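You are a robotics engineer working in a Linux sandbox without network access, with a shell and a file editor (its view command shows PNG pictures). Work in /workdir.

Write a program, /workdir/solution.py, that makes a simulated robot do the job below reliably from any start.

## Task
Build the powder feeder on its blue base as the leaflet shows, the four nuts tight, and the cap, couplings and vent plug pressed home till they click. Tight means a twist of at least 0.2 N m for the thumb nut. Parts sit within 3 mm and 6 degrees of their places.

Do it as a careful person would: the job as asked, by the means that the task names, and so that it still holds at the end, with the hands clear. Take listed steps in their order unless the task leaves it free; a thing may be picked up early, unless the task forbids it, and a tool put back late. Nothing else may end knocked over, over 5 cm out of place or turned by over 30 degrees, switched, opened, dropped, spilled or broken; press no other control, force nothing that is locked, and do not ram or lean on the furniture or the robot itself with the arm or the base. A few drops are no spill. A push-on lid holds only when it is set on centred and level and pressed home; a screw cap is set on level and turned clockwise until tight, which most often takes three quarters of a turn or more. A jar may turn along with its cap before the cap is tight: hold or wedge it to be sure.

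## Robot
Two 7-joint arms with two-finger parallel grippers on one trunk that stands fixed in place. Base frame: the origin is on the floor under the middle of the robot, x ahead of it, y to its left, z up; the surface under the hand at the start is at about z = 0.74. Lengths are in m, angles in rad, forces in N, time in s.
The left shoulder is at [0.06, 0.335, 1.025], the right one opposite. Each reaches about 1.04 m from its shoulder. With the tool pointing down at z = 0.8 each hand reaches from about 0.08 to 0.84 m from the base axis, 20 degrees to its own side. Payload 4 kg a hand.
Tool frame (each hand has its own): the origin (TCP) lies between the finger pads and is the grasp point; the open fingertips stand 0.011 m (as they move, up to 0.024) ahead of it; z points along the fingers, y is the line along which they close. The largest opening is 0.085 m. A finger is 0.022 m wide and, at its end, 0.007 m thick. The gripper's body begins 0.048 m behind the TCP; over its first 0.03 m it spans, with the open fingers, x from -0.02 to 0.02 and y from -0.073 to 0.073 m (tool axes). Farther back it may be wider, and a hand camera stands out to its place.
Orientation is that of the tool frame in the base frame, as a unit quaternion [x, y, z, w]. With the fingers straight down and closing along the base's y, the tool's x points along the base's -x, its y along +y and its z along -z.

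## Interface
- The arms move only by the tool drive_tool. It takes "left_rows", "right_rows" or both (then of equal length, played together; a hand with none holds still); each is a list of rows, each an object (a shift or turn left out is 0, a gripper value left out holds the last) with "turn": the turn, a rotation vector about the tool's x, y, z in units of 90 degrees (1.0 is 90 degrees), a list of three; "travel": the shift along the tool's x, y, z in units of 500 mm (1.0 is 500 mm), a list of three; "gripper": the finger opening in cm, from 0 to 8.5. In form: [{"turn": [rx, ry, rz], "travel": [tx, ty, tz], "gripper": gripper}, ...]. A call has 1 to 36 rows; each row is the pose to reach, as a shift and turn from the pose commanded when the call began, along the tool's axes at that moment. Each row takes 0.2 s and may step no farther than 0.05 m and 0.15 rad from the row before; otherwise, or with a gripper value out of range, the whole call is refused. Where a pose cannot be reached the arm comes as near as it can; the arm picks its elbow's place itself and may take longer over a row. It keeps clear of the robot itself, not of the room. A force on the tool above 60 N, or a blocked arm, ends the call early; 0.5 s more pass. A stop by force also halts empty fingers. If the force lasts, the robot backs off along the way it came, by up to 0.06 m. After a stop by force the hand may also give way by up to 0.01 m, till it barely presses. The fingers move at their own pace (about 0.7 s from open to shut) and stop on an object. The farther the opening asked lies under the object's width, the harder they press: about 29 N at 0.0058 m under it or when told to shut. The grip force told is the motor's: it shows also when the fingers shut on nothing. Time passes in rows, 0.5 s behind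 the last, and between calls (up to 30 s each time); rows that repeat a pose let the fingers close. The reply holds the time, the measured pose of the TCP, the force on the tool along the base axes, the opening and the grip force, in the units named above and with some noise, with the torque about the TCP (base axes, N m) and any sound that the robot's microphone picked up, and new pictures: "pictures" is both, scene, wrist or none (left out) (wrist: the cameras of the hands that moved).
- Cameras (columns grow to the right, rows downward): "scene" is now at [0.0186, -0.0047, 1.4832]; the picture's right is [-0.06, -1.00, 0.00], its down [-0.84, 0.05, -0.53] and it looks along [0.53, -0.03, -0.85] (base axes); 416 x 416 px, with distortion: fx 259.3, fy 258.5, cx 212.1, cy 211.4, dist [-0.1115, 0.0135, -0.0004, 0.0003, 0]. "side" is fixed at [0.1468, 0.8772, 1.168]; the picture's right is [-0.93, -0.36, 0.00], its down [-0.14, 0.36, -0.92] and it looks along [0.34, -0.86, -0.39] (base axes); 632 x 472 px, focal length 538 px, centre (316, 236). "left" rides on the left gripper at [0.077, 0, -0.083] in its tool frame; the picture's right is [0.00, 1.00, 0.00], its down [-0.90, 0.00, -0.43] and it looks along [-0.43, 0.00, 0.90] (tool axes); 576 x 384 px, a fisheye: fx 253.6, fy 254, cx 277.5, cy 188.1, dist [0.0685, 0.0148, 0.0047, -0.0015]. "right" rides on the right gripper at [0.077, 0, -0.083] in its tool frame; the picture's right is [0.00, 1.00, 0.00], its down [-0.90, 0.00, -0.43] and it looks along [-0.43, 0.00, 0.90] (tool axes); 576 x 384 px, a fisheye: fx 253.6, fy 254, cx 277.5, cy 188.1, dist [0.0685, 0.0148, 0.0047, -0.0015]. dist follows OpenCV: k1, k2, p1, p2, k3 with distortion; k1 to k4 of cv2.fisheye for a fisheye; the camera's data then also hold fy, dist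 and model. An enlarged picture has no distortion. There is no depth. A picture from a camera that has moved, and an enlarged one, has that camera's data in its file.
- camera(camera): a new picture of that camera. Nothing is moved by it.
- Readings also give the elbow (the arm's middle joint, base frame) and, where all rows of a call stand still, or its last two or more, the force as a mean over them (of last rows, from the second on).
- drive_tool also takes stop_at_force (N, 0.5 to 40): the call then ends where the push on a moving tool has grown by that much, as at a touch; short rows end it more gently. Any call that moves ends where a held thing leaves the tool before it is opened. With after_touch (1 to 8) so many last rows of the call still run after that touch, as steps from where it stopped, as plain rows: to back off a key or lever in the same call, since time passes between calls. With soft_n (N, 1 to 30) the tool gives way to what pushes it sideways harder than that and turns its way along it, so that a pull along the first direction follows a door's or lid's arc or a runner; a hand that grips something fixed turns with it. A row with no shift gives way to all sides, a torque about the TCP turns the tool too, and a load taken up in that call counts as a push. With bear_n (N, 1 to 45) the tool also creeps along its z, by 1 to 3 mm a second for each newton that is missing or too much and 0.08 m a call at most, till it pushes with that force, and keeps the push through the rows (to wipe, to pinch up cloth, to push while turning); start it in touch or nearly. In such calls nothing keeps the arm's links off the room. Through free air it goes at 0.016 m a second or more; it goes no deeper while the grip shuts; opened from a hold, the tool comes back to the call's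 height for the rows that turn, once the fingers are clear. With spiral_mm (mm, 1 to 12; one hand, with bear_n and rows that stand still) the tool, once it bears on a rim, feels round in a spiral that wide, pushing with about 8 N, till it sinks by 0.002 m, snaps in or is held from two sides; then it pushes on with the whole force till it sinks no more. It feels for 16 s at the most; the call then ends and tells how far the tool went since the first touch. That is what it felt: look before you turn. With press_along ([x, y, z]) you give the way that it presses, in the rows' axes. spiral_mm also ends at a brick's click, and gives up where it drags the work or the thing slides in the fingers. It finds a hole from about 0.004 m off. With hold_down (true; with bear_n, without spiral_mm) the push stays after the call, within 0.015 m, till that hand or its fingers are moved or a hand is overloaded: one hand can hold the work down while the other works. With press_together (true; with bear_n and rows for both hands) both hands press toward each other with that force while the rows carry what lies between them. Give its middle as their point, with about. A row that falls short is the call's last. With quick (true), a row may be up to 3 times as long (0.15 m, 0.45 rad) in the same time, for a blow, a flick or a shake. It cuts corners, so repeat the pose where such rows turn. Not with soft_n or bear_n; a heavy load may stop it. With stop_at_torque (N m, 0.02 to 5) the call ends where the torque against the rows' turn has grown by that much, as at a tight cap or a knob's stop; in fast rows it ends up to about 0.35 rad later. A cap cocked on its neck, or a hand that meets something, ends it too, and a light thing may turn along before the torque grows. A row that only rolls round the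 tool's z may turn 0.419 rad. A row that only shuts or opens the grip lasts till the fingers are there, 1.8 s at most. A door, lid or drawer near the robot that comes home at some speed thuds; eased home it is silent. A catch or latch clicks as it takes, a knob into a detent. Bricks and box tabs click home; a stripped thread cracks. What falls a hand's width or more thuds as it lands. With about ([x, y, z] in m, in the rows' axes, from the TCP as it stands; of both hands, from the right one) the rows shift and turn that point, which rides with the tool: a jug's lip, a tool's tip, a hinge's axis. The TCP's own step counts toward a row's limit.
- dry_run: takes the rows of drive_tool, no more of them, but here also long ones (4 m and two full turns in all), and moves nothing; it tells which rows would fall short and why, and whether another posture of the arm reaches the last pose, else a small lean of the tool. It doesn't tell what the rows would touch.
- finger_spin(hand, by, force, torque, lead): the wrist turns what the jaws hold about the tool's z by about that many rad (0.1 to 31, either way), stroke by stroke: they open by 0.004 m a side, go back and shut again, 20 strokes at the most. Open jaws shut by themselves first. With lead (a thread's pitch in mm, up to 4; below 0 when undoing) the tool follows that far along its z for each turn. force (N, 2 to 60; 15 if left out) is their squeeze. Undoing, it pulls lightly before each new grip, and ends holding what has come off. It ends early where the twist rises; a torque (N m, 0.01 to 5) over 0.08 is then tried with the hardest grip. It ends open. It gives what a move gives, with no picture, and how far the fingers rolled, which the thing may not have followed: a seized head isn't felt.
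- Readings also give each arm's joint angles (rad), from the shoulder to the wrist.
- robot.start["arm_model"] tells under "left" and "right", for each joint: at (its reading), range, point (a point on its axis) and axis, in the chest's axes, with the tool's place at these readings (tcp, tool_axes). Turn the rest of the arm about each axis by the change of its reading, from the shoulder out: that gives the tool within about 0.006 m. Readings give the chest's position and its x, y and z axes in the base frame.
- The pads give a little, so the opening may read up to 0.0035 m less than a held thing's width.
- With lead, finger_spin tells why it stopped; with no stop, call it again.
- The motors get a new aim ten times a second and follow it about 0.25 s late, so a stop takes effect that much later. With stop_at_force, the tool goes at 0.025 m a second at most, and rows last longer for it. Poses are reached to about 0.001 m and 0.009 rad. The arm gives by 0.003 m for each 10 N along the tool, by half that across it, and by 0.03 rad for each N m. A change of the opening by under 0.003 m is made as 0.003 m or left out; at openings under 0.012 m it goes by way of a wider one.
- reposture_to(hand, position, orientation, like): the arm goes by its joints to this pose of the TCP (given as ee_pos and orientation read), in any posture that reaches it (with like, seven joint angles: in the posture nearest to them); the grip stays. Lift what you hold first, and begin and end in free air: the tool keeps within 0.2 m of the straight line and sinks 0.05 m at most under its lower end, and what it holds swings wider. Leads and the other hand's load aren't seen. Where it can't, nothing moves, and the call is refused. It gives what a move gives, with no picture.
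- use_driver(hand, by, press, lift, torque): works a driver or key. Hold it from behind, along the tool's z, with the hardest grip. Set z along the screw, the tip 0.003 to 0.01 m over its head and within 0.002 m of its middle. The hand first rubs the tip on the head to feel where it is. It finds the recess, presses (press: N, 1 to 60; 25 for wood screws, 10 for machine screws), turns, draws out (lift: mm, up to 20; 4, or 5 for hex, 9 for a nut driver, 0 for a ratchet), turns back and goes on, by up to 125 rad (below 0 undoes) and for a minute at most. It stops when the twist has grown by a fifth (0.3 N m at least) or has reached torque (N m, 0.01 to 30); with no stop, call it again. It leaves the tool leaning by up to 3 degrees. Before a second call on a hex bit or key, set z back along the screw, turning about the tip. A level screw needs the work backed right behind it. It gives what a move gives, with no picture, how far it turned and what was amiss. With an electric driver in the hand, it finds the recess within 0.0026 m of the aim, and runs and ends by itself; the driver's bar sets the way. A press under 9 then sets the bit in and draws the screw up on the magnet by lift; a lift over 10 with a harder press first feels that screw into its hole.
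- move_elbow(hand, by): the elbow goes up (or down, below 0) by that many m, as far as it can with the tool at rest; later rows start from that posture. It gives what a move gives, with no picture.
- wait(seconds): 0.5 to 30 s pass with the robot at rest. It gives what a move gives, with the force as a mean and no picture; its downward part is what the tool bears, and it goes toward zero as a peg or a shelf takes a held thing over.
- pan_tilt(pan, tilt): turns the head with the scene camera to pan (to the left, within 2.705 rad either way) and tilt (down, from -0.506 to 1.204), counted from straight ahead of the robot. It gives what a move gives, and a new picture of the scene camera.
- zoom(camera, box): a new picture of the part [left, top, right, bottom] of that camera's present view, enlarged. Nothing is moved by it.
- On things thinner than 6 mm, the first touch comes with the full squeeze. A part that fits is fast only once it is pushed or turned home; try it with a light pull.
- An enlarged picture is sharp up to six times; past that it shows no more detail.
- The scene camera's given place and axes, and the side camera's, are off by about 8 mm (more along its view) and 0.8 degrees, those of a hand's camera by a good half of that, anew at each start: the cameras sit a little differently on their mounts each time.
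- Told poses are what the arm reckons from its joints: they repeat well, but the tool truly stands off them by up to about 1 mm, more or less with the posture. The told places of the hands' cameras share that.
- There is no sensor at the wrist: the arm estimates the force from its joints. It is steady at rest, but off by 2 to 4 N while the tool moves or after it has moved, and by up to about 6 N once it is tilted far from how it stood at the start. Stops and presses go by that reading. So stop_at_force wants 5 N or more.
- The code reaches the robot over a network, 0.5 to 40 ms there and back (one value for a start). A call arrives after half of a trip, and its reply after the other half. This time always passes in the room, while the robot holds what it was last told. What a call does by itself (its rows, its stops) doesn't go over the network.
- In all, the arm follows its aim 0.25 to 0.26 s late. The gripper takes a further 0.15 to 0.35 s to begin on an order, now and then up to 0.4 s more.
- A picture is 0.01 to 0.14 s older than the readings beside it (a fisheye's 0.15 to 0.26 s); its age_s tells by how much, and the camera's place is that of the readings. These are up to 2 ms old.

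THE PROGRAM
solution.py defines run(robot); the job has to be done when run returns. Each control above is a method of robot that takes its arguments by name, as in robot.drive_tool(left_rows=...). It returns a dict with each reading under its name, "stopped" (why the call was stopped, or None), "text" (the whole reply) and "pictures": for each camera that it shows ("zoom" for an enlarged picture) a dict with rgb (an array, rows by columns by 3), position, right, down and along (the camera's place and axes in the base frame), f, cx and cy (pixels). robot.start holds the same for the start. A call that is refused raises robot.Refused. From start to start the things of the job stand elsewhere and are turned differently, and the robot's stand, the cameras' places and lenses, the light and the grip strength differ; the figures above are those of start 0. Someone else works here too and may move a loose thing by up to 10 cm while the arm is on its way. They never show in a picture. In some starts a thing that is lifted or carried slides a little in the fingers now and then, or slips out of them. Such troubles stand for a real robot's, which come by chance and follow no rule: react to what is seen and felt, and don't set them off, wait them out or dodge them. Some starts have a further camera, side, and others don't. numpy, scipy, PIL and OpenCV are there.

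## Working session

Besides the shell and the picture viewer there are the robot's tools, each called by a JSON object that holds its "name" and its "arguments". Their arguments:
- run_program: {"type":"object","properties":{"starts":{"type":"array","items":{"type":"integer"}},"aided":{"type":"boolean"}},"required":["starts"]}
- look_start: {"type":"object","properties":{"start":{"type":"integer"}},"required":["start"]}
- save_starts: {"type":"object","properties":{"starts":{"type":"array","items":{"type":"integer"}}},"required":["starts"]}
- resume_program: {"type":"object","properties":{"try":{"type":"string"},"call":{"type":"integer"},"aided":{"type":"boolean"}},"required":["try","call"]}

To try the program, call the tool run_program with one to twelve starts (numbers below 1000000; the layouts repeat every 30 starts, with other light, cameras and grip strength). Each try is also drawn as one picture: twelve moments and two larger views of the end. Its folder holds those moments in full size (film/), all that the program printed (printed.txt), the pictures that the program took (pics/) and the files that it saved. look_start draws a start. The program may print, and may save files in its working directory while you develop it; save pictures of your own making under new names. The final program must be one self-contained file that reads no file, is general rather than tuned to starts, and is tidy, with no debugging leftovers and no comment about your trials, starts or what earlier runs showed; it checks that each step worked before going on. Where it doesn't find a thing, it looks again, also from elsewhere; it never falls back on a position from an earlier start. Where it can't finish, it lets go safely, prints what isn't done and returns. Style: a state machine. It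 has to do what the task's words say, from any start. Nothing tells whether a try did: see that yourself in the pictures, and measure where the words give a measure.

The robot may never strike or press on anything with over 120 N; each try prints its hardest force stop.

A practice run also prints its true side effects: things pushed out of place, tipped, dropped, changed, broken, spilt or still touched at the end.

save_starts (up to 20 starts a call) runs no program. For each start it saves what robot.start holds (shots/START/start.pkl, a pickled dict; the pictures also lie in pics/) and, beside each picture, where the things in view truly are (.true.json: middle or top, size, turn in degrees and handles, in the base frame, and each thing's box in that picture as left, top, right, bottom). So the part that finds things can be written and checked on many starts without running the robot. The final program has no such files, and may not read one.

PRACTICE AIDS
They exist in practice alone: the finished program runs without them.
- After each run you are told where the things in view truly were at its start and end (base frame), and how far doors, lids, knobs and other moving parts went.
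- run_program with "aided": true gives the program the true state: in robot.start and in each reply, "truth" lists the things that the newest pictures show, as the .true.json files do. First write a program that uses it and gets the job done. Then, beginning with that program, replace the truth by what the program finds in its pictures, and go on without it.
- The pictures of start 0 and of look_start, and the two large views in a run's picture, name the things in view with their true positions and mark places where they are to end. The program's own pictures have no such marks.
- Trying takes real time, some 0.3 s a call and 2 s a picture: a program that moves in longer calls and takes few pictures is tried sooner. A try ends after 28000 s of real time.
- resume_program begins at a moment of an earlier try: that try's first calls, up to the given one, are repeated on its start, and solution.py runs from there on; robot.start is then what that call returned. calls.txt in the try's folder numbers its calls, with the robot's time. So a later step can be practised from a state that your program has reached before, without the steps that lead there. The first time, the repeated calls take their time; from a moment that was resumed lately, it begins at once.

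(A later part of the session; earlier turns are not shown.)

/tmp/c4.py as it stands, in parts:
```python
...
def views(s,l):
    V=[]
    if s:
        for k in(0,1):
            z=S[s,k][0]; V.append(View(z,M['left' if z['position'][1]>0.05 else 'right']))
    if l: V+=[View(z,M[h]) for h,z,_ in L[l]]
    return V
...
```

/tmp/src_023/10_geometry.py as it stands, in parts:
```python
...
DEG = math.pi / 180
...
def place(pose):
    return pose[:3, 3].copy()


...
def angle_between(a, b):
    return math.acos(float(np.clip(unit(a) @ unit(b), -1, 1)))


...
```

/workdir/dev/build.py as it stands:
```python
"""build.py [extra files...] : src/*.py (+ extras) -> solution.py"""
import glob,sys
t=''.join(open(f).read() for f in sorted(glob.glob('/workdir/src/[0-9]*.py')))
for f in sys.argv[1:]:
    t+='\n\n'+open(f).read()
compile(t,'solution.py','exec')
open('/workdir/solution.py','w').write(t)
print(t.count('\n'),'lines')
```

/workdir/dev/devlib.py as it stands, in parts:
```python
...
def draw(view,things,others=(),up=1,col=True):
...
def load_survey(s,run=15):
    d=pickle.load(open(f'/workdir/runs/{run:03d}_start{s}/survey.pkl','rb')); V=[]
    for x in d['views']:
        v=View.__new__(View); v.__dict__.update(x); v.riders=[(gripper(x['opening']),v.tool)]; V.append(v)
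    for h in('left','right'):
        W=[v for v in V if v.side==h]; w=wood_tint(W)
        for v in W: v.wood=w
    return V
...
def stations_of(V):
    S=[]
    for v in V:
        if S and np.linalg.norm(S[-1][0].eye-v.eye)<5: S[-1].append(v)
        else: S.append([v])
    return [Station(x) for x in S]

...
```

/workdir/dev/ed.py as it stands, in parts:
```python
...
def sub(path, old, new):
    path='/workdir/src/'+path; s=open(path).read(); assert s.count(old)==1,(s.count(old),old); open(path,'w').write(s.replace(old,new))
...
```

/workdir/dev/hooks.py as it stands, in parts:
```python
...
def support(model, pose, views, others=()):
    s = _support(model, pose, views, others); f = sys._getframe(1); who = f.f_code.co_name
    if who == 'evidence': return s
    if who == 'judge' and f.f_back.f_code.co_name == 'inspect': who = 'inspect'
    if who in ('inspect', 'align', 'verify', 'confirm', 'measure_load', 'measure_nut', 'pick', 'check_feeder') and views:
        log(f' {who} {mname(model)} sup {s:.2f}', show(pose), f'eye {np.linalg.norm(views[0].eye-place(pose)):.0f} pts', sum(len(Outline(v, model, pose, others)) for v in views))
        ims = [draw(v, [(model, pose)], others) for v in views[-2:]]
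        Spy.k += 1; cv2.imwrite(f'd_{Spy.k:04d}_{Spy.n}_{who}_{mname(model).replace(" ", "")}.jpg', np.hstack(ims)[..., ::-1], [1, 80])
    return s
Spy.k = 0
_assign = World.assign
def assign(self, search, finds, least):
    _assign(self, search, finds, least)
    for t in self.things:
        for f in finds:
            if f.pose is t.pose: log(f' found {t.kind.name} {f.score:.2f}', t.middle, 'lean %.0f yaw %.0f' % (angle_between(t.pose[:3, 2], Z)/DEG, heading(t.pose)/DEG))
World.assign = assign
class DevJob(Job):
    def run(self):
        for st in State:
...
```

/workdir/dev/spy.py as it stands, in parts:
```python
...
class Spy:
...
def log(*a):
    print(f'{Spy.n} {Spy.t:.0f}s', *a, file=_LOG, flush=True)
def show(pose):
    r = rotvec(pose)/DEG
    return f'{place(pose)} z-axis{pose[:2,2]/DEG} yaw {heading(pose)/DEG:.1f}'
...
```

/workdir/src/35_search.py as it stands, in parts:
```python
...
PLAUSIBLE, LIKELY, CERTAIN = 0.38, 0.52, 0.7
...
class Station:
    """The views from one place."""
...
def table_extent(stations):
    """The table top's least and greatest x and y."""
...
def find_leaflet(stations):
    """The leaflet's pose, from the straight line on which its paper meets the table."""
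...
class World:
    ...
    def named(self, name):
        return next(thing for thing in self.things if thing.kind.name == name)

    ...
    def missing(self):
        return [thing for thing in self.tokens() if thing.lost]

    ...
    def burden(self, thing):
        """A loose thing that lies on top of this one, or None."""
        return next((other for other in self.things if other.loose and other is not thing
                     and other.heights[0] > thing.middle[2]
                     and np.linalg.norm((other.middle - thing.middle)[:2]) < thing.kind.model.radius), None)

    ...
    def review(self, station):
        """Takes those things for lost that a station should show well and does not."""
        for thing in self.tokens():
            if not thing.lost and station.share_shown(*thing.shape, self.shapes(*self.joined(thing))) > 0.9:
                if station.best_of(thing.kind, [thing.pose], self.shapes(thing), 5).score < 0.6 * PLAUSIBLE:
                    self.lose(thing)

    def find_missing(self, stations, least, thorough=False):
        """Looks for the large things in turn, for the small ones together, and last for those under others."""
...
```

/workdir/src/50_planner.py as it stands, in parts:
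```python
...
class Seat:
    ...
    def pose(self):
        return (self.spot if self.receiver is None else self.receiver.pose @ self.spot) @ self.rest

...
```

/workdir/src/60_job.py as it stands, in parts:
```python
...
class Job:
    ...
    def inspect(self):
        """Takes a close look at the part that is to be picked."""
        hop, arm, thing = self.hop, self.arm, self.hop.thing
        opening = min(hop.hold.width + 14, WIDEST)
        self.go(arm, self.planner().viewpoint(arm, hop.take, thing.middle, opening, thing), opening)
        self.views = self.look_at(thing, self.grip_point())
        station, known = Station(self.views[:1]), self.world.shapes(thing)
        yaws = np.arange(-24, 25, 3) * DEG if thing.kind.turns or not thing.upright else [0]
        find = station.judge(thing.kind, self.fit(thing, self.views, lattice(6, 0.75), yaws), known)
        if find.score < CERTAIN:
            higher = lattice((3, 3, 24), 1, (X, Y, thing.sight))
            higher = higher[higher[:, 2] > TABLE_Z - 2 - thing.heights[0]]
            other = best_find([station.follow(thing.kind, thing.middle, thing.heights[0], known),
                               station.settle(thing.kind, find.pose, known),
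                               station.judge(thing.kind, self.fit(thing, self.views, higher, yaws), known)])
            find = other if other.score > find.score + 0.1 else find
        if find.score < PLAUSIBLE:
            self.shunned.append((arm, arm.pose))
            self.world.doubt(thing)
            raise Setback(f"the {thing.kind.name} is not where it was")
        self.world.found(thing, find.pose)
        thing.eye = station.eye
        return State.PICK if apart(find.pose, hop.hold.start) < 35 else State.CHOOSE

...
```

```bash
cd /workdir && python - <<'EOF'
exec(open('/workdir/dev/ed.py').read())
sub('60_job.py','yaws = np.arange(-24, 25, 3) * DEG if thing','yaws = np.arange(-45, 46, 3) * DEG if thing')
EOF
(python dev/t_plan.py q 10 11 13 20 21 22 12 > /tmp/plan_b.txt 2>&1 &) ; cat > /tmp/s11.py <<'EOF'
exec(open('/workdir/dev/devlib.py').read())
cv2.setNumThreads(1)
V=load_survey(11,16); S=stations_of(V); W=World(); W.extent=table_extent(S); W.leaflet=find_leaflet(S)
W.find_missing(S,PLAUSIBLE); print([t.kind.name for t in W.missing()])
print([ (t.kind.name,t.middle) for t in W.things if t.kind.name=='nut'])
for st in S:
    t0=time.time(); W.review(st); W.find_missing([st],LIKELY,True); print(st.eye,'%.0fs'%(time.time()-t0),[t.kind.name for t in W.missing()],flush=True)
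    if not W.missing(): break
t=W.named('yellow coupling'); print(t.middle,t.heights,angle_between(t.pose[:3,2],Z)/DEG)
for n in W.things:
    if n.kind.name=='nut': print(n.middle, W.burden(n) is not None)
print(pickle.load(open('dev/worlds/11.pkl','rb'))[0][14])
EOF
python /tmp/s11.py
```

```text
['yellow coupling']
[('nut', array([335.38, -66.13, 747.5 ])), ('nut', array([ 303.84, -384.87,  747.5 ])), ('nut', array([ 307.95, -174.74,  747.5 ])), ('nut', array([ 374.35, -329.29,  747.5 ]))]
[ 431.53 -429.03 1141.26] 5s []
[ 378.99 -341.86  765.68] (np.float64(757.7152323878936), np.float64(773.6521499984094)) 90.0
[335.38 -66.13 747.5 ] False
[ 303.84 -384.87  747.5 ] False
[ 307.95 -174.74  747.5 ] False
[ 374.35 -329.29  747.5 ] True
[[  -0.     -0.95   -0.31  383.62]
 [   0.     -0.31    0.95 -355.2 ]
 [  -1.      0.      0.    762.94]
 [   0.      0.      0.      1.  ]]
```

```bash
cd /workdir && cat dev/drops.py dev/spy.py dev/droptab.py; sed -n 305,335p src/60_job.py
```

```text
# practice only: opens the fingers during carries, to test the recovery
P_DROP=0.45
class Dropper(Spy):
    row=None
    def drive_tool(s, **kw):
        f=Spy.__getattr__(s,'drive_tool'); key=next(k for k in kw if k.endswith('_rows')); rows=kw[key]
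        if Dropper.row is None or not Dropper.job.holding() or len(rows)<5 or len(kw)>1: return f(**kw)
        k=min(Dropper.row,len(rows)-4); Dropper.row=None
        rows=[dict(r) for r in rows[:k+4]]; rows[k]['gripper']=min(Dropper.width+12,85)/10
        r=f(**{key:rows}); log('DROP at row',k,1000*np.array(r[key[:-4]+'ee_pos']))
        s.robot.wait(seconds=1.0)
        return {**f(**{key:[{'gripper':0}]}),'stopped':'dropped'}
def prepare(job, start):
    Dropper.job=job; rng=np.random.default_rng(start); spy=Dropper(job.robot.robot); job.robot=spy
    for a in job.arms: a.robot=spy
    job.steps=[s for i,s in enumerate(STEPS) if s.part!='nut' or i in (5,6,7,8)]
    pick,finish=job.pick,job.finish; count={}
    def my_pick():
        Dropper.row=None; r=pick(); t=job.hop.thing
        if count.get(t,0)<(2 if t.kind.model.radius>45 else 1) and rng.random()<P_DROP:
            count[t]=count.get(t,0)+1; Dropper.row,Dropper.width=int(rng.integers(2,12)),job.hop.hold.width
        return r
    def my_screw():
        job.hop.thing.fitted=True; return State.RELEASE
    def my_finish():
        if not job.steps or job.holding() or not job.surveyed: return finish()
        w=job.world; gone=[t for t in w.missing() if t.kind.grips] or [t for t in w.things if t.kind.name==job.steps[0].part and t.loose][:1]
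        log('!!! GAVE UP', job.steps[0].part, 'gone', [t.kind.name for t in gone]); print('GAVE UP',job.steps[0].part)
        names={job.steps[0].part}
        if names & {'cover','chamber ring'} or any(t.fitted for t in gone): return finish()
        for t in gone:
            if t.lost: w.things.remove(t)
            if t.kind.name!='nut': names.add(t.kind.name)
        for s in job.steps:
            if s.receiver in names: names.add(s.part)
        job.steps=[s for s in job.steps if s.part not in names]
        job.setbacks=job.rounds=job.searches=0; job.shunned=[]
        return State.CHOOSE
    job.pick,job.screw,job.finish=my_pick,my_screw,my_finish
import pickle, time, sys, os
np.set_printoptions(precision=2, suppress=True, linewidth=200)
_LOG = open('log.txt', 'w')
class Spy:
    "logs every call"
    n = 0; t = 0.0; truth = {}
    def __init__(s, robot):
        s.robot = robot; s.start = robot.start; s.Refused = robot.Refused
        if 'left' not in s.start.get('pictures', {}):
            s.start = {**pickle.load(open('/workdir/shots/0/start.pkl','rb')), **{k: v for k, v in robot.wait(seconds=0.5).items() if k != 'pictures'}}
    def __getattr__(s, name):
        f = getattr(s.robot, name)
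        def call(**kw):
            r = f(**kw); Spy.n += 1; Spy.t = r.get('time', Spy.t)
            for th in r.get('truth') or []:
                c = np.r_[1000*np.array(th['centre']), th.get('yaw', 0), th.get('tilt', 0)]; old = Spy.truth.setdefault(th['name'], [])
                if not any(np.abs(c-o).max() < 1.5 for o in old[-4 if 'nut' in th['name'] else -1:]):
                    if old and Spy.t > 100: log('   truth', th['name'], c)
                    old.append(c)
            if name in ('zoom', 'camera'): return r
            h = 'left' if 'left_rows' in kw or kw.get('hand') == 'left' else 'right' if 'right_rows' in kw or kw.get('hand') == 'right' else None
            opts = {k: (v if not isinstance(v, list) else np.round(v, 3).tolist()) for k, v in kw.items() if not k.endswith('_rows')}
            if name == 'dry_run':
                log('  dry', h, r['text'][:300].replace('\n', ' | ')); return r
            known = ('time', 'left_', 'right_', 'chest', 'head pan', 'left joints', 'right joints')
            extra = ' | '.join(l for l in r['text'].split('\n') if l and not l.startswith(known))
            if h:
                log(f"  {name[:5]} {h[0]} n{len(kw.get(h+'_rows', []))}", opts or '', 1000*np.array(r[h+'_ee_pos']), 'F', np.array(r[h+'_wrist_force']),
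                    'w%.1f g%.0f' % (1000*r[h+'_grip_width'], r[h+'_grasp_force']), 'j', np.array(r[h+'_joint angles']).round(1), extra)
            elif extra: log('  ', name, extra)
            return r
        return call
def log(*a):
    print(f'{Spy.n} {Spy.t:.0f}s', *a, file=_LOG, flush=True)
def show(pose):
    r = rotvec(pose)/DEG
    return f'{place(pose)} z-axis{pose[:2,2]/DEG} yaw {heading(pose)/DEG:.1f}'
def draw(view, things, others=(), name=None):
    im = view.rgb.copy()
    for m, p in things:
        o = Outline(view, m, p, [t for t in things if t[1] is not p]+list(others))
        if not len(o): continue
        off, w = o.offsets(3)
        for u, a, b in zip(o.uv, off, w):
            cv2.circle(im, (int(u[0]), int(u[1])), 1, (0, 255, 0) if b > 0.2 and abs(a) < 1.5 else (255, 0, 255), -1)
    if name: cv2.imwrite(f'd_{Spy.n:04d}_{name}.jpg', im[..., ::-1])
    return im
import re,sys,glob,numpy as np
def vec(l): return np.array(l.split('[')[-1].split(']')[0].split(),float)
for d in sorted(glob.glob(f'/workdir/runs/{int(sys.argv[1]):03d}_start*'),key=lambda d:int(d.split('start')[1])):
    L=open(d+'/log.txt').read().split('\n'); edge=None
    for i,l in enumerate(L):
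        if ' table [' in l: edge=re.findall(r'\[([^]]*)\]',l)[:2]; print('==',d.split('start')[1],edge)
        if 'slipped out' in l:
            name=l.split(' the ')[1].replace(' slipped out of','')
            forced='DROP' in L[i-2]+L[i-3]+L[i-1]
            p=next(np.array(re.search(r'(?:n\d+|\}) +\[([^]]*)\] F',m).group(1).split(),float) for m in L[i::-1] if re.search(r'(?:n\d+|\}) +\[([^]]*)\] F',m))
            f=next((m for m in L[i:] if f' found {name} ' in m),None)
            s=''
            if f:
                q=vec(f); s=f"{f.split()[0]:>5s} {f.split(name)[1].split()[0]} {q.round()} {f.split(']')[1].split('yaw')[0]} moved {np.linalg.norm((q-p)[:2]):.0f}"
            print(f"  {l.split()[0]:>5s} {'F' if forced else 'n'} {name:15s} {p.round()} -> {s}")
        if seat.finish in (Finish.SCREW, Finish.RUN_DOWN):
            self.let_go(raised(seat.pose, THREAD_START))
            self.hop.thing.thread_left = THREAD_START
            return State.SCREW
        return State.PRESS if seat.finish is Finish.CLICK else State.RELEASE

    def press(self):
        """Presses the part home: in the grip, or with the shut fingertips if that did not do."""
        arm, thing = self.arm, self.hop.thing
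        if not arm.load:
            arm.set_opening(0)
            tip = apply(arm.pose, (np.clip(-40 * arm.pose[2, 0], -8, 8), 0, fingertip(0)))
            top = apply(thing.pose, Z * thing.kind.model.high[2])
            self.sink(frame(top - tip) @ arm.pose, (HOVER, 0))
        for force in (22, 32) if arm.load else (28, 40):
            if not arm.clicked:
                arm.press(force)
                self.check_load()
        self.home = arm.clicked or not arm.load
        return State.RELEASE

    def screw(self):
        """Turns a nut down its stud, and on till it is tight unless it is only to be run down.

        The count of turns tells how far the nut has to go, as long as the pictures bear it out.
        """
        arm, nut, run_down = self.arm, self.hop.thing, self.hop.seat.finish is Finish.RUN_DOWN
        tight = False
        for _ in range(9):
            height = self.measure_nut()
            if abs(height - nut.thread_left) > 2.3:
```

```bash
cd /workdir && cat src/10_geometry.py src/20_models.py
```

```text
"""Assembles the powder feeder on its blue base.

Lengths are in mm and poses are 4x4 matrices in the robot's base frame. Parts are
found and measured by fitting their edge models to pictures of the hand cameras.
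"""
import enum
import functools
import itertools
import math
from dataclasses import dataclass, field, replace

import cv2
import numpy as np
from scipy import ndimage
from scipy.spatial import KDTree
from scipy.spatial.transform import Rotation

# ---------------------------------------------------------------------------
# Geometry
# ---------------------------------------------------------------------------

X, Y, Z = np.eye(3)
DEG = math.pi / 180


def unit(v):
    v = np.asarray(v, float)
    return v / (np.linalg.norm(v, axis=-1, keepdims=True) + 1e-12)


def dot(a, b):
    return np.sum(a * b, axis=-1)


def frame(position=(0, 0, 0), axes=None):
    pose = np.eye(4)
    pose[:3, 3] = position
    if axes is not None:
        pose[:3, :3] = axes
    return pose


def shift(x=0.0, y=0.0, z=0.0):
    return frame((x, y, z))


def turn(vector):
    return frame(axes=cv2.Rodrigues(np.asarray(vector, float))[0])


def turn_z(angle):
    return turn(Z * angle)


def turn_y(angle):
    return turn(Y * angle)


def rotvec(pose):
    return Rotation.from_matrix(pose[:3, :3]).as_rotvec()


def inverse(pose):
    back = pose[:3, :3].T
    return frame(-back @ pose[:3, 3], back)


def apply(pose, points):
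    return np.asarray(points, float) @ pose[:3, :3].T + pose[:3, 3]


def place(pose):
    return pose[:3, 3].copy()


def heading(pose):
    return math.atan2(pose[1, 0], pose[0, 0])


def bearing(angle):
    return np.array([math.cos(angle), math.sin(angle), 0.0])


def wrap(angle, period=2 * math.pi):
    return (angle + period / 2) % period - period / 2


def angle_between(a, b):
    return math.acos(float(np.clip(unit(a) @ unit(b), -1, 1)))


def swing(a, b):
    """The shortest turn that takes direction a to direction b."""
    return turn(unit(np.cross(a, b)) * angle_between(a, b))


def level(position, yaw=0.0):
    return frame(position) @ turn_z(yaw)


def raised(pose, height):
    return shift(z=height) @ pose


def apart(a, b):
    """How far two poses differ; a turn counts as 100 mm to the radian."""
    change = inverse(a) @ b
    return np.linalg.norm(place(change)) + 100 * np.linalg.norm(rotvec(change))


# ---------------------------------------------------------------------------
# Solids and their edges
# ---------------------------------------------------------------------------


def circle(centre, radius, step, fewest=24):
    count = int(np.clip(2 * math.pi * radius / step, fewest, 200))
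    a = (np.arange(count) + 0.5) * 2 * math.pi / count
    cos, sin, zero = np.cos(a), np.sin(a), np.zeros(count)
    return centre + radius * np.stack([cos, sin, zero], 1), np.stack([-sin, cos, zero], 1)


def segment(a, b, step):
    length = np.linalg.norm(b - a)
    count = int(np.clip(length / step, 1, 60))
    t = (np.arange(count)[:, None] + 0.75) / (count + 0.5)
    return a + t * (b - a), np.tile((b - a) / length, (count, 1))


class Lathe:
    """A solid of revolution. Its (radius, height) profile runs upward on the outside."""

    def __init__(self, profile, paint, at=(0, 0, 0), axes=None, clear=False):
        self.profile = np.array(profile, float)
        self.paint, self.clear = paint, clear
        self.pose = frame(at, axes)
        self.back = inverse(self.pose)
        self.faces = [(a, b) for a, b in zip(self.profile, np.roll(self.profile, -1, 0))
                      if a[0] > 0 or b[0] > 0]

    def edges(self, eye, step):
        eye = apply(self.back, eye)
        found = [circle(Z * z, r, step) for r, z in self.profile if r > 0]
        for (r0, z0), (r1, z1) in self.faces:
            if z1 - z0 < 2:
                continue
            cos = (r0 + (r1 - r0) / (z1 - z0) * (eye[2] - z0)) / (math.hypot(*eye[:2]) + 1e-9)
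            if abs(cos) < 0.97:
                for side in (-1, 1):
                    out = bearing(math.atan2(eye[1], eye[0]) + side * math.acos(cos))
                    found.append(segment((r0 + 0.02) * out + z0 * Z, (r1 + 0.02) * out + z1 * Z, step))
        return [(apply(self.pose, p), t @ self.pose[:3, :3].T) for p, t in found]

    def surface(self, step):
        rings = [circle(Z * z, r, step, fewest=3)[0] for a, b in self.faces
                 for r, z in np.linspace(a, b, math.ceil(np.linalg.norm(b - a) / step), endpoint=False)]
        return apply(self.pose, np.vstack(rings))

    def hit(self, eye, rays):
        """How many ray lengths from the eye each ray first meets the solid."""
        eye, rays = apply(self.back, eye), rays @ self.back[:3, :3].T
        first = np.full(len(rays), np.inf)
        flat = rays[:, 0] ** 2 + rays[:, 1] ** 2
        mixed = rays[:, :2] @ eye[:2]
        off = eye[:2] @ eye[:2]
        with np.errstate(all="ignore"):
            for (r0, z0), (r1, z1) in self.faces:
                if z0 == z1:
                    t = (z0 - eye[2]) / rays[:, 2]
                    square = off + 2 * t * mixed + t * t * flat
                    inside = (square >= min(r0, r1) ** 2) & (square <= max(r0, r1) ** 2)
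                    first = np.where(inside & (t > 0) & (t < first), t, first)
                    continue
                slope = (r1 - r0) / (z1 - z0)
                r, growth = r0 + slope * (eye[2] - z0), slope * rays[:, 2]
                a, b = flat - growth ** 2, mixed - r * growth
                root = np.sqrt(b * b - a * (off - r * r))
                for t in ((-b - root) / a, (-b + root) / a):
                    z = eye[2] + t * rays[:, 2]
                    inside = (z >= min(z0, z1)) & (z <= max(z0, z1))
                    first = np.where(inside & (t > 0) & (t < first), t, first)
        return first

    def distance(self, points):
        """Distance of points from the solid, below 0 inside it."""
        p = apply(self.back, points)
        q = np.stack([np.hypot(p[:, 0], p[:, 1]), p[:, 2]], 1)
        nearest = np.full(len(q), np.inf)
        inside = np.zeros(len(q), bool)
        for a, b in self.faces:
            t = np.clip((q - a) @ (b - a) / ((b - a) @ (b - a)), 0, 1)
            nearest = np.minimum(nearest, np.linalg.norm(q - a - t[:, None] * (b - a), axis=1))
            if a[1] != b[1]:
                r = a[0] + (q[:, 1] - a[1]) * (b[0] - a[0]) / (b[1] - a[1])
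                inside ^= ((a[1] > q[:, 1]) != (b[1] > q[:, 1])) & (q[:, 0] < r)
        return np.where(inside, -nearest, nearest)


class Block:
    """A box with x, y and z ranges; its edges are rounded by the given radius."""

    clear = False

    def __init__(self, x, y, z, paint, rounding=0.0):
        self.low, self.high = np.array([x, y, z], float).T
        self.paint, self.rounding = paint, rounding

    def edges(self, eye, step):
        found = []
        for along in range(3):
            i, j = (along + 1) % 3, (along + 2) % 3
            for si, sj in itertools.product((-1, 1), repeat=2):
                a = self.low + self.rounding
                a[i] = (self.high if si > 0 else self.low)[i] - si * self.rounding
                a[j] = (self.high if sj > 0 else self.low)[j] - sj * self.rounding
                toward = np.array([si * (eye - a)[i], sj * (eye - a)[j]])
                if toward.max() <= 0:
                    continue
                normal = unit([1, 1] if toward.min() > 0 else np.abs(toward[::-1]))
                a[i] += si * normal[0] * self.rounding
                a[j] += sj * normal[1] * self.rounding
                b = a.copy()
                b[along] = self.high[along] - self.rounding
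                found.append(segment(a, b, step))
        return found

    def surface(self, step):
        ticks = [np.linspace(a, b, math.ceil((b - a) / step) + 1) for a, b in zip(self.low, self.high)]
        points = np.stack(np.meshgrid(*ticks), -1).reshape(-1, 3)
        return points[self.distance(points) > -0.01]

    def hit(self, eye, rays):
        with np.errstate(all="ignore"):
            a = (self.low + self.rounding - eye) / rays
            b = (self.high - self.rounding - eye) / rays
        enter, leave = np.minimum(a, b).max(1), np.maximum(a, b).min(1)
        return np.where((enter < leave) & (enter > 0), enter, np.inf)

    def distance(self, points):
        out = np.maximum(self.low - points, points - self.high)
        return np.linalg.norm(np.maximum(out, 0), axis=1) + np.minimum(out.max(1), 0)


class Model:
    """A rigid thing: solids, and the circles (x, y, z, r) and rectangles on their tops."""

    def __init__(self, solids, circles=(), slots=()):
        self.solids, self.circles, self.slots = solids, circles, slots
        self.corners = np.vstack([p for s in solids for side in (-1, 1)
                                  for p, _ in s.edges(side * np.full(3, 1e4), 2.0)])
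        self.low, self.high = self.corners.min(0), self.corners.max(0)
        self.middle = (self.low + self.high) / 2
        self.radius = np.linalg.norm(self.corners - self.middle, axis=1).max()

    def skin(self):
        """Points all over the surface, and the paint at each."""
        step = np.clip(self.radius / 10, 2.5, 6)
        patches = [solid.surface(step) for solid in self.solids]
        paints = np.repeat([solid.paint for solid in self.solids], [len(patch) for patch in patches])
        return np.vstack(patches), paints

    def edges(self, eye, step):
        """Points on the edges, their directions and the number of the edge of each."""
        found = [edge for solid in self.solids for edge in solid.edges(eye, step)]
        found += [circle(np.array(c[:3], float), c[3], step) for c in self.circles]
        for x, y, z, width, length in self.slots:
            corners = np.array([x, y, z]) + np.array(
                [[-1, -1, 0], [1, -1, 0], [1, 1, 0], [-1, 1, 0]]) * [width / 2, length / 2, 0]
            found += [segment(a, b, step) for a, b in zip(corners, np.roll(corners, -1, 0))]
        numbers = np.concatenate([np.full(len(p), k) for k, (p, _) in enumerate(found)])
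        return np.vstack([p for p, _ in found]), np.vstack([t for _, t in found]), numbers

    def hit(self, eye, rays):
        first = np.full(len(rays), np.inf)
        for solid in self.solids:
            if not solid.clear:
                first = np.minimum(first, solid.hit(eye, rays))
        return first

    def distance(self, points):
        return np.min([solid.distance(points) for solid in self.solids], axis=0)


def hidden(eye, points, things):
    """Which points the things, (model, pose) pairs, hide from the eye."""
    rays = points - eye
    length = np.linalg.norm(rays, axis=1)
    covered = np.zeros(len(points), bool)
    for model, pose in things:
        to_middle = apply(pose, model.middle) - eye
        along = rays @ to_middle / length
        near = ~covered & (to_middle @ to_middle - along ** 2 < model.radius ** 2)
        if near.any():
            back = inverse(pose)
            first = model.hit(apply(back, eye), rays[near] @ back[:3, :3].T)
            covered[near] = (1 - first) * length[near] > 0.25
    return covered


# ---------------------------------------------------------------------------
# The feeder, its parts and the hand
# ---------------------------------------------------------------------------

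TABLE_Z = 740.0
CORNERS = [(-54, -54), (54, 54), (54, -54), (-54, 54)]
STUD_TOP = 107.0


def lathe(paint, *profile, **options):
    return Model([Lathe(profile, paint, **options)])


CONNECTOR = lathe("black", (0, 70), (12.8, 70), (12.8, 106.3), (0, 106.3),
                  at=(0, 0, 15.7), axes=turn_y(90 * DEG)[:3, :3])
BASE = Model([
    Block((-72, 72), (-72, 72), (0, 30), "blue", rounding=3.0),
    Lathe([(0, 30), (52, 30), (52, 33), (50, 35), (0, 35)], "metal"),
    Lathe([(0, 35), (7, 35), (7, 43), (0, 43)], "metal"),
    Block((-4.8, 4.8), (-4.8, 4.8), (43, 61.6), "metal"),
    Lathe([(0, 63), (3, 63), (3, 71.5), (2, 73), (0, 73)], "metal"),
    *CONNECTOR.solids,
    *[Lathe([(0, 30), (3.95, 30), (3.95, 106), (3, STUD_TOP), (0, STUD_TOP)], "metal", at=(x, y, 0))
      for x, y in CORNERS]])

RACK_TOP = 23.5
RACK = Model([Block((-55, 55), (-115, 115), (0, RACK_TOP), "slate")],
             circles=[(-32, -68, RACK_TOP, 4.3), (-32, -14, RACK_TOP, 4.3), (-32, 40, RACK_TOP, 4.3),
                      (22, 78, RACK_TOP, 12.4), (22, 14, RACK_TOP, 5.6)],
             slots=[(22, -38, RACK_TOP, 22, 16), (22, -92, RACK_TOP, 22, 16)])

LEAFLET_WIDTH, LEAFLET_LEAN = 415.0, 35 * DEG
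LEAFLET = Model([Block((-3, 120), (-LEAFLET_WIDTH / 2 - 10, LEAFLET_WIDTH / 2 + 10), (-3, 307), "white")])

GLIDE_RING = lathe("white", (7.5, 0), (22, 0), (22, 9.3), (21.3, 10), (8.2, 10), (7.5, 9.3))
DISC = Model([Lathe([(0, 0), (46, 0), (46, 6), (13.5, 6), (13.5, 18.3), (12.8, 19), (0, 19)], "metal")],
             circles=[(0, 0, 6, 33), (0, 0, 6, 39)], slots=[(0, 0, 19, 10.5, 10.5)])
CAP = lathe("red", (3, 0), (9, 0), (9, 12.9), (7.5, 14.4), (0, 14.4), (0, 10), (3, 10))
CHAMBER_RING = lathe("clear", (52.6, 0), (57.5, 0), (57.5, 52), (52.6, 52), clear=True)
COVER = Model([Block((-68, 68), (-68, 68), (0, 10), "metal"),
               Lathe([(12.4, 9.9), (20, 9.9), (20, 31.5), (19.5, 32), (13.9, 32), (12.4, 30.5)], "metal",
                     at=(0, 30, 0))],
              circles=[(x, y, 10, 4.6) for x, y in CORNERS]
              + [(x, -44, 10, r) for x in (-17, 17) for r in (4.3, 5.45, 10.8)],
              slots=[(x, -4, 10, 15.9, 21.9) for x in (-36, 36)])
NUT = lathe("brass", (4.3, 0), (8, 0), (8, 3), (13.8, 3), (13.8, 15), (4.3, 15))
FUNNEL = lathe("metal", (5.6, 0), (11, 0), (12, 1), (12, 19), (19, 19), (19, 23), (29, 42), (29, 56),
               (26.4, 56), (25.4, 55), (25.4, 46), (20.9, 46), (5.6, 17.5))
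STIRRER = lathe("brass", (0, 0), (4.2, 0), (5.2, 1), (5.2, 16), (13, 28), (6, 36), (6, 72), (5, 73), (0, 73))
SIGHT_TUBE = lathe("clear", (21, 0), (25, 0), (25, 56), (21, 56), clear=True)
SIEVE = lathe("orange", (0, 0), (19.5, 0), (20.5, 1), (20.5, 10), (26, 10), (26, 19.5), (25.5, 20),
              (18, 20), (17, 19), (17, 2), (0, 2))
LID = lathe("blue", (4.3, 0), (15.5, 0), (16.5, 1), (16.5, 8), (27.8, 8), (27.8, 19.2), (27, 20),
            (5.3, 20), (4.3, 19))
VENT_PLUG = lathe("black", (0, 0), (2.7, 0), (3.9, 1.8), (3.9, 9), (9, 9), (9, 20), (6, 23), (0, 23))


def shoe(paint):
    return Model([Block((-7.5, 7.5), (-10.5, 10.5), (0, 43), paint, rounding=0.8),
                  Block((-11, 11), (-14, 14), (41, 55), paint, rounding=1.2)])


def coupling(paint):
    return Model([Lathe([(0, 0), (2.8, 0), (3.9, 1.5), (3.9, 9), (0, 9)], "brass"),
                  Lathe([(0, 9), (8, 9), (8, 23.1), (7, 24.1), (6, 24.1), (6, 27.1), (7.45, 27.1),
                         (7.45, 30.1), (0, 30.1)], paint)])


PAD_LENGTH, PAD_WIDTH, PAD_THICKNESS, PAD_CORNER = 37.0, 22.0, 6.65, 4.5
WIDEST = 85.0
WRIST_BEHIND = 309.5


def fingertip(opening):
    """How far the fingertips stand ahead of the tool's origin."""
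    return math.sqrt(57.15 ** 2 - (opening / 2 - 5.8) ** 2) - 32.8


@functools.lru_cache(maxsize=64)
def hand_model(opening):
    """The hand and wrist in the tool's frame; the first seven solids are the gripper."""
    tip, half = fingertip(opening), opening / 2

    def pair(width, inner, outer, back, front):
        return [Block((-width / 2, width / 2), sorted((side * (half + inner), side * (half + outer))),
                      (tip - back, tip - front), "black") for side in (-1, 1)]

    return Model([*pair(PAD_WIDTH, 0, PAD_THICKNESS, PAD_LENGTH, 0),
                  *pair(16, PAD_THICKNESS, 13.5, 40, 6),
                  *pair(36, 0.5, 31, 60, 38),
                  Block((-20, 20), (-73, 73), (-95, min(tip - 54, -44)), "black"),
                  Block((63, 99), (-16, 16), (-114, -79), "black"),
                  Block((36, 70), (-8, 8), (-124, -100), "black"),
                  Block((-56, -30), (-20, 20), (-118, -78), "black"),
                  Block((30, 76), (-48, 48), (-162, -136), "white"),
                  Lathe([(0, -WRIST_BEHIND - 45), (50, -WRIST_BEHIND - 45), (50, -230), (39, -190),
                         (39, -92), (0, -92)], "white")])


@functools.lru_cache(maxsize=64)
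def swept_hand(narrow, wide):
    """The room that the hand takes while its fingers move between two openings."""
    between_fingers = Block((-PAD_WIDTH / 2, PAD_WIDTH / 2), (-wide / 2, wide / 2), (-44, fingertip(narrow)), "black")
    return Model([*hand_model(wide).solids, between_fingers])


def gripper(opening):
    return Model(hand_model(round(opening, 1)).solids[:7])


class PadEdges:
    """The edges of the two pads that the hand's camera sees best."""

    clear = True

    def __init__(self, opening):
        tip, x = fingertip(opening), PAD_WIDTH / 2
        back, front = tip - PAD_LENGTH, tip - PAD_CORNER - 0.5
        self.lines = []
        for side in (-1, 1):
            inner, outer = side * opening / 2, side * (opening / 2 + PAD_THICKNESS)
            self.lines += [((x, inner, back), (x, inner, front)), ((x, outer, back), (x, outer, front)),
                           ((x, inner, back), (x, outer, back)),
                           ((x - 1.1, inner, tip - 1.4), (x - 1.1, outer, tip - 1.4)),
                           ((-x, inner, back + 12), (-x, inner, front)),
                           ((5 - x, inner, tip), (x - 5, inner, tip))]

    def edges(self, eye, step):
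        return [segment(np.array(a), np.array(b), step) for a, b in self.lines]
```

```bash
cd /workdir && python - <<'EOF'
p='/workdir/dev/hooks.py'; s=open(p).read()
s=s.replace("    if who == 'judge' and f.f_back.f_code.co_name == 'inspect': who = 'inspect'\n","")
s=s.replace("Spy.k = 0\n","""Spy.k = 0
_judge = Station.judge
def judge(self, kind, pose, known):
    r = _judge(self, kind, pose, known)
    if sys._getframe(1).f_code.co_name == 'inspect':
        log(f' inspect {kind.name} score {r.score:.2f}', show(pose), f'eye {np.linalg.norm(self.eye-place(pose)):.0f}')
        Spy.k += 1; cv2.imwrite(f'd_{Spy.k:04d}_{Spy.n}_inspect_{kind.name.replace(" ", "")}.jpg', draw(self.views[0], [(kind.model, pose)], known)[..., ::-1], [1, 80])
    return r
Station.judge = judge
""")
open(p,'w').write(s)
EOF
sleep 420; cat /tmp/plan_b.txt
```

```text
== 10
  yellow coupling r PARK         c10.5 hc2.0 w31 | d690 t0 s0.42 room 11 | d515 t0 s0.19 room 25
  green coupling  r PARK         c7.7 hc0.0 w16 | d457 t-10 s0.10 room 25 | d623 t-10 s0.00 room 24
The feeder is built.
   hops 32 cpu 105 sim 847
== 11
  yellow coupling r PARK         c8.1 hc0.1 w16 | d497 t-25 s0.00 room 15 | d618 t-25 s0.04 room 25
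  green coupling  r PARK    rack c7.4 hc0.6 w16 | d655 t-37 s0.22 room 25 | d527 t53 s0.83 room 25
The feeder is built.
   hops 32 cpu 87 sim 871
== 13
  yellow coupling l PARK         c8.4 hc0.1 w16 | d609 t18 s0.29 room 25 | d515 t18 s0.30 room 16
  green coupling  r PARK    rack c7.1 hc0.8 w16 | d352 t-45 s0.62 room 10 | d532 t45 s0.65 room 25
  vent plug       l PARK    rack c6.7 hc1.3 w18 | d628 t-37 s0.53 room 6 | d643 t53 s0.28 room 25
The feeder is built.
   hops 30 cpu 83 sim 743
== 20
  yellow coupling r PARK         c13.5 hc2.3 w31 | d599 t-0 s0.00 room 4 | d496 t-0 s0.27 room 25
  green coupling  l PARK    rack c6.7 hc0.2 w16 | d640 t-25 s0.69 room 25 | d673 t65 s0.50 room 25
  vent plug       r PARK         c9.6 hc2.0 w22 | d503 t-10 s0.18 room 24 | d479 t-10 s0.01 room 25
The feeder is built.
   hops 31 cpu 107 sim 801
== 21
The feeder is built.
   hops 29 cpu 58 sim 796
```

```bash
cd /workdir && sleep 150; cat /tmp/plan_b.txt | tail -12; ps aux --sort=-%cpu | head -3; python dev/build.py dev/spy.py dev/hooks.py dev/drops.py; rm -rf /tmp/src_024; cp -r src /tmp/src_024; python -m pyflakes solution.py 2>/dev/null | head
```

```text
The feeder is built.
   hops 29 cpu 58 sim 796
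== 22
  green coupling  l PARK         c8.4 hc0.0 w16 | d648 t-10 s0.00 room 25 | d562 t-10 s0.00 room 15
  vent plug       r PARK         c7.9 hc0.0 w18 | d494 t-10 s0.10 room 25 | d670 t-10 s0.17 room 14
The feeder is built.
   hops 33 cpu 116 sim 923
== 12
  yellow coupling l PARK         c8.3 hc0.2 w16 | d467 t-30 s0.00 room 14 | d642 t-30 s0.00 room 23
  vent plug       l PARK         c7.9 hc0.0 w18 | d597 t10 s0.42 room 25 | d557 t10 s0.06 room 25
The feeder is built.
   hops 31 cpu 95 sim 839
USER       PID %CPU %MEM    VSZ   RSS TTY      STAT START   TIME COMMAND
root      4376  0.6  0.0      0     0 ?        I    01:14   3:20 [kdamond.0]
2811 lines
```

{"name": "run_program", "arguments": {"starts": [72,73,74,75,76,77,78,79,80,81,82,83], "aided": true}}

```text
start 72: the program ran to its end; ended at 2650 s after 1807 calls; force stops 0; side effects: feeder disc was dropped, not set down; feeder chamber was dropped, not set down; picture: runs/024_start72/film.png
truly, at the start (base frame, m): feeder drive base middle [0.402, 0.16, 0.793], turned 24.0 degrees; glide ring middle [0.426, 0.56, 0.745], turned -106.0 degrees; metering disc middle [0.319, 0.631, 0.749], turned 105.0 degrees; chamber ring middle [0.532, 0.37, 0.766], turned -176.0 degrees; chamber cover middle [0.315, 0.355, 0.756], turned 4.0 degrees; white spreader shoe middle [0.678, 0.086, 0.767], turned -107.0 degrees; black suction shoe middle [0.358, -0.277, 0.767], turned -175.0 degrees; hopper funnel middle [0.527, -0.034, 0.773], turned -90.0 degrees; stirrer cone middle [0.284, -0.142, 0.776], turned 54.0 degrees; sight tube middle [0.233, 0.481, 0.768], turned -170.0 degrees; powder sieve middle [0.323, -0.058, 0.75], turned -13.0 degrees; hopper lid middle [0.697, -0.044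, 0.75], turned -133.0 degrees; red hub cap middle [0.286, -0.258, 0.747], turned -87.0 degrees; thumb nut middle [0.551, 0.185, 0.747], turned 90.0 degrees; thumb nut middle [0.244, 0.226, 0.747], turned 81.0 degrees; thumb nut middle [0.39, -0.043, 0.747], turned 32.0 degrees
truly, at the end (base frame, m): feeder drive base middle [0.403, 0.16, 0.793], turned 24.0 degrees; glide ring middle [0.386, 0.153, 0.78], turned 172.0 degrees; metering disc middle [0.386, 0.153, 0.794], turned 25.0 degrees; chamber ring middle [0.386, 0.154, 0.796], turned 0.0 degrees; chamber cover middle [0.386, 0.153, 0.838], turned 23.0 degrees; white spreader shoe middle [0.355, 0.135, 0.819], turned -155.0 degrees; black suction shoe middle [0.421, 0.164, 0.819], turned -158.0 degrees; hopper funnel middle [0.393, 0.143, 0.86], turned -85.0 degrees; stirrer cone middle [0.284, -0.142, 0.776], turned 54.0 degrees; sight tube middle [0.233, 0.481, 0.768], turned -170.0 degrees; powder sieve middle [0.323, -0.055, 0.75], turned -13.0 degrees; hopper lid middle [0.697, -0.044, 0.75], turned -133.0 degrees; red hub cap middle [0.386, 0.153, 0.812], turned -123.0 degrees; thumb nut middle [0.315, 0.181, 0.847], turned 174.0 degrees; thumb nut middle [0.457, 0.125, 0.847], turned 29.0 degrees; thumb nut middle [0.358, 0.082, 0.847], turned 25.0 degrees
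Setback in align: the disc slipped out of the fingers
Setback in align: the disc slipped out of the fingers
Setback in align: the chamber ring slipped out of the fingers
Setback in align: the chamber ring slipped out of the fingers
Setback in align: the cover slipped out of the fingers
Setback in align: the nut slipped out of the fingers
Setback in align: the nut slipped out of the fingers
Setback in align: the yellow coupling slipped out of the fingers
Setback in align: the green coupling slipped out of the fingers
Setback in align: the funnel slipped out of the fingers
Setback in inspect: the funnel is not where it was
Setback in inspect: the funnel is not where it was
Setback in inspect: the funnel is not where it was
Setback in search: not found: funnel
Setback in inspect: the funnel is not where it was
Setback in search: not found: funnel
Setback in inspect: the funnel is not where it was
Setback in search: not found: funnel
Setback in inspect: the funnel is not where it was
Setback in search: not found: funnel
Setback in inspect: the funnel is not where it was
GAVE UP funnel
The feeder is built.

start 73: the program ran to its end; ended at 4020 s after 2577 calls; force stops 0; side effects: feeder gas on the floor; feeder nut0 was dropped, not set down; feeder lid was dropped, not set down; feeder chamber was dropped, not set down; picture: runs/024_start73/film.png
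truly, at the start (base frame, m): feeder drive base middle [0.504, 0.006, 0.793], turned -172.0 degrees; glide ring middle [0.333, 0.422, 0.745], turned 44.0 degrees; metering disc middle [0.317, 0.1, 0.749], turned -85.0 degrees; chamber ring middle [0.501, 0.237, 0.766], turned -86.0 degrees; chamber cover middle [0.346, 0.259, 0.756], turned -83.0 degrees; white spreader shoe middle [0.365, -0.22, 0.767], turned -115.0 degrees; black suction shoe middle [0.421, -0.205, 0.767], turned -103.0 degrees; hopper funnel middle [0.68, 0.034, 0.768], turned -18.0 degrees; stirrer cone middle [0.505, 0.122, 0.776], turned 178.0 degrees; sight tube middle [0.618, 0.456, 0.768], turned -118.0 degrees; powder sieve middle [0.294, -0.409, 0.75], turned 170.0 degrees; hopper lid middle [0.393, -0.333, 0.75], turned -74.0 degrees; red hub cap middle [0.673, -0.291, 0.747], turned 150.0 degrees; thumb nut middle [0.373, -0.081, 0.747], turned -99.0 degrees; thumb nut middle [0.313, -0.128, 0.747], turned 177.0 degrees; thumb nut middle [0.391, -0.401, 0.747], turned 106.0 degrees
truly, at the end (base frame, m): feeder drive base middle [0.504, 0.006, 0.793], turned -172.0 degrees; glide ring middle [0.522, 0.009, 0.78], turned -38.0 degrees; metering disc middle [0.522, 0.009, 0.794], turned -171.0 degrees; chamber ring middle [0.522, 0.008, 0.796], turned 136.0 degrees; chamber cover middle [0.522, 0.008, 0.838], turned -172.0 degrees; white spreader shoe middle [0.558, 0.017, 0.819], turned -173.0 degrees; black suction shoe middle [0.487, 0.007, 0.819], turned -172.0 degrees; hopper funnel middle [0.527, -0.021, 0.863], turned -9.0 degrees; stirrer cone middle [0.588, -0.188, 0.793], turned 89.0 degrees; sight tube middle [0.527, -0.022, 0.909], turned 126.0 degrees; powder sieve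 middle [0.528, -0.022, 0.937], turned -84.0 degrees; hopper lid middle [0.528, -0.022, 0.949], turned -149.0 degrees; red hub cap middle [0.522, 0.009, 0.812], turned -128.0 degrees; thumb nut middle [0.461, 0.054, 0.847], turned -2.0 degrees; thumb nut middle [0.583, -0.037, 0.847], turned -139.0 degrees; thumb nut middle [0.476, -0.053, 0.847], turned 128.0 degrees
Setback in align: the disc slipped out of the fingers
Setback in align: the cap slipped out of the fingers
Setback in align: the chamber ring slipped out of the fingers
Setback in align: the chamber ring slipped out of the fingers
Setback in search: not found: stirrer
Setback in align: the nut slipped out of the fingers
Setback in align: the nut slipped out of the fingers
Setback in align: the nut slipped out of the fingers
Setback in align: the black shoe slipped out of the fingers
Setback in align: the white shoe slipped out of the fingers
Setback in align: the yellow coupling slipped out of the fingers
Setback in align: the green coupling slipped out of the fingers
Setback in search: not found: green coupling
Setback in search: not found: green coupling
Setback in search: not found: green coupling
GAVE UP green coupling
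Setback in align: the vent plug slipped out of the fingers
Setback in choose: there is no grip for the part
Setback in choose: there is no grip for the part
Setback in choose: there is no grip for the part
Setback in search: not found: stirrer
Setback in choose: there is no grip for the part
Setback in search: not found: stirrer
Setback in search: not found: stirrer
Setback in align: there is no free way for the hand
Setback in align: there is no free way for the hand
Setback in align: the stirrer slipped out of the fingers
Setback in insert: the stirrer stays 5 mm above its seat
Setback in inspect: the stirrer is not where it was
GAVE UP stirrer
Setback in align: the sight tube slipped out of the fingers
Setback in align: the sieve slipped out of the fingers
Setback in align: the lid slipped out of the fingers
The feeder is built.

start 74: the program ran to its end; ended at 2263 s after 1423 calls; force stops 0; side effects: none; picture: runs/024_start74/film.png
truly, at the start (base frame, m): feeder drive base middle [0.643, 0.094, 0.793], turned 96.0 degrees; glide ring middle [0.779, 0.444, 0.745], turned 168.0 degrees; metering disc middle [0.583, 0.49, 0.749], turned 28.0 degrees; chamber ring middle [0.663, 0.279, 0.766], turned -95.0 degrees; chamber cover middle [0.477, 0.298, 0.756], turned 175.0 degrees; white spreader shoe middle [0.82, -0.188, 0.767], turned 76.0 degrees; black suction shoe middle [0.59, -0.059, 0.767], turned -28.0 degrees; hopper funnel middle [0.801, -0.096, 0.768], turned -110.0 degrees; stirrer cone middle [0.643, -0.325, 0.776], turned 5.0 degrees; sight tube middle [0.688, 0.446, 0.768], turned 94.0 degrees; powder sieve middle [0.483, 0.09, 0.75], turned -138.0 degrees; hopper lid middle [0.582, -0.159, 0.75], turned 88.0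 degrees; red hub cap middle [0.489, 0.021, 0.747], turned 166.0 degrees; thumb nut middle [0.497, -0.24, 0.747], turned -45.0 degrees; thumb nut middle [0.466, -0.05, 0.747], turned -61.0 degrees; thumb nut middle [0.503, -0.334, 0.747], turned -171.0 degrees
truly, at the end (base frame, m): feeder drive base middle [0.643, 0.094, 0.793], turned 96.0 degrees; glide ring middle [0.644, 0.076, 0.78], turned 174.0 degrees; metering disc middle [0.645, 0.076, 0.794], turned 6.0 degrees; chamber ring middle [0.645, 0.076, 0.796], turned -89.0 degrees; chamber cover middle [0.645, 0.076, 0.838], turned 96.0 degrees; white spreader shoe middle [0.653, 0.04, 0.819], turned 95.0 degrees; black suction shoe middle [0.646, 0.112, 0.819], turned 95.0 degrees; hopper funnel middle [0.615, 0.072, 0.863], turned -10.0 degrees; stirrer cone middle [0.615, 0.072, 0.878], turned -134.0 degrees; sight tube middle [0.616, 0.072, 0.909], turned 51.0 degrees; powder sieve middle [0.616, 0.072, 0.937], turned -30.0 degrees; hopper lid middle [0.616, 0.073, 0.949], turned 97.0 degrees; red hub cap middle [0.645, 0.076, 0.812], turned -158.0 degrees; thumb nut middle [0.597, 0.016, 0.847], turned -87.0 degrees; thumb nut middle [0.704, 0.028, 0.847], turned -25.0 degrees; thumb nut middle [0.585, 0.124, 0.847], turned -132.0 degrees
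Setback in align: the nut slipped out of the fingers
Setback in pick: the nut is not seen where it was
Setback in inspect: the nut is not where it was
Setback in align: the green coupling slipped out of the fingers
Setback in align: the vent plug slipped out of the fingers
Setback in align: the funnel slipped out of the fingers
Setback in align: the stirrer slipped out of the fingers
Setback in insert: the stirrer stays 9 mm above its seat
Setback in insert: the stirrer stays 6 mm above its seat
Setback in insert: the stirrer stays 9 mm above its seat
Setback in insert: the stirrer stays 8 mm above its seat
Setback in insert: the stirrer stays 6 mm above its seat
Setback in insert: the stirrer stays 8 mm above its seat
Setback in insert: the stirrer stays 6 mm above its seat
Setback in insert: the stirrer stays 6 mm above its seat
Setback in insert: the stirrer stays 8 mm above its seat
Setback in inspect: the stirrer is not where it was
Setback in align: the sight tube slipped out of the fingers
Setback in align: the sieve slipped out of the fingers
The feeder is built.

start 75: the program ran to its end; ended at 3884 s after 2462 calls; force stops 0; side effects: none; picture: runs/024_start75/film.png
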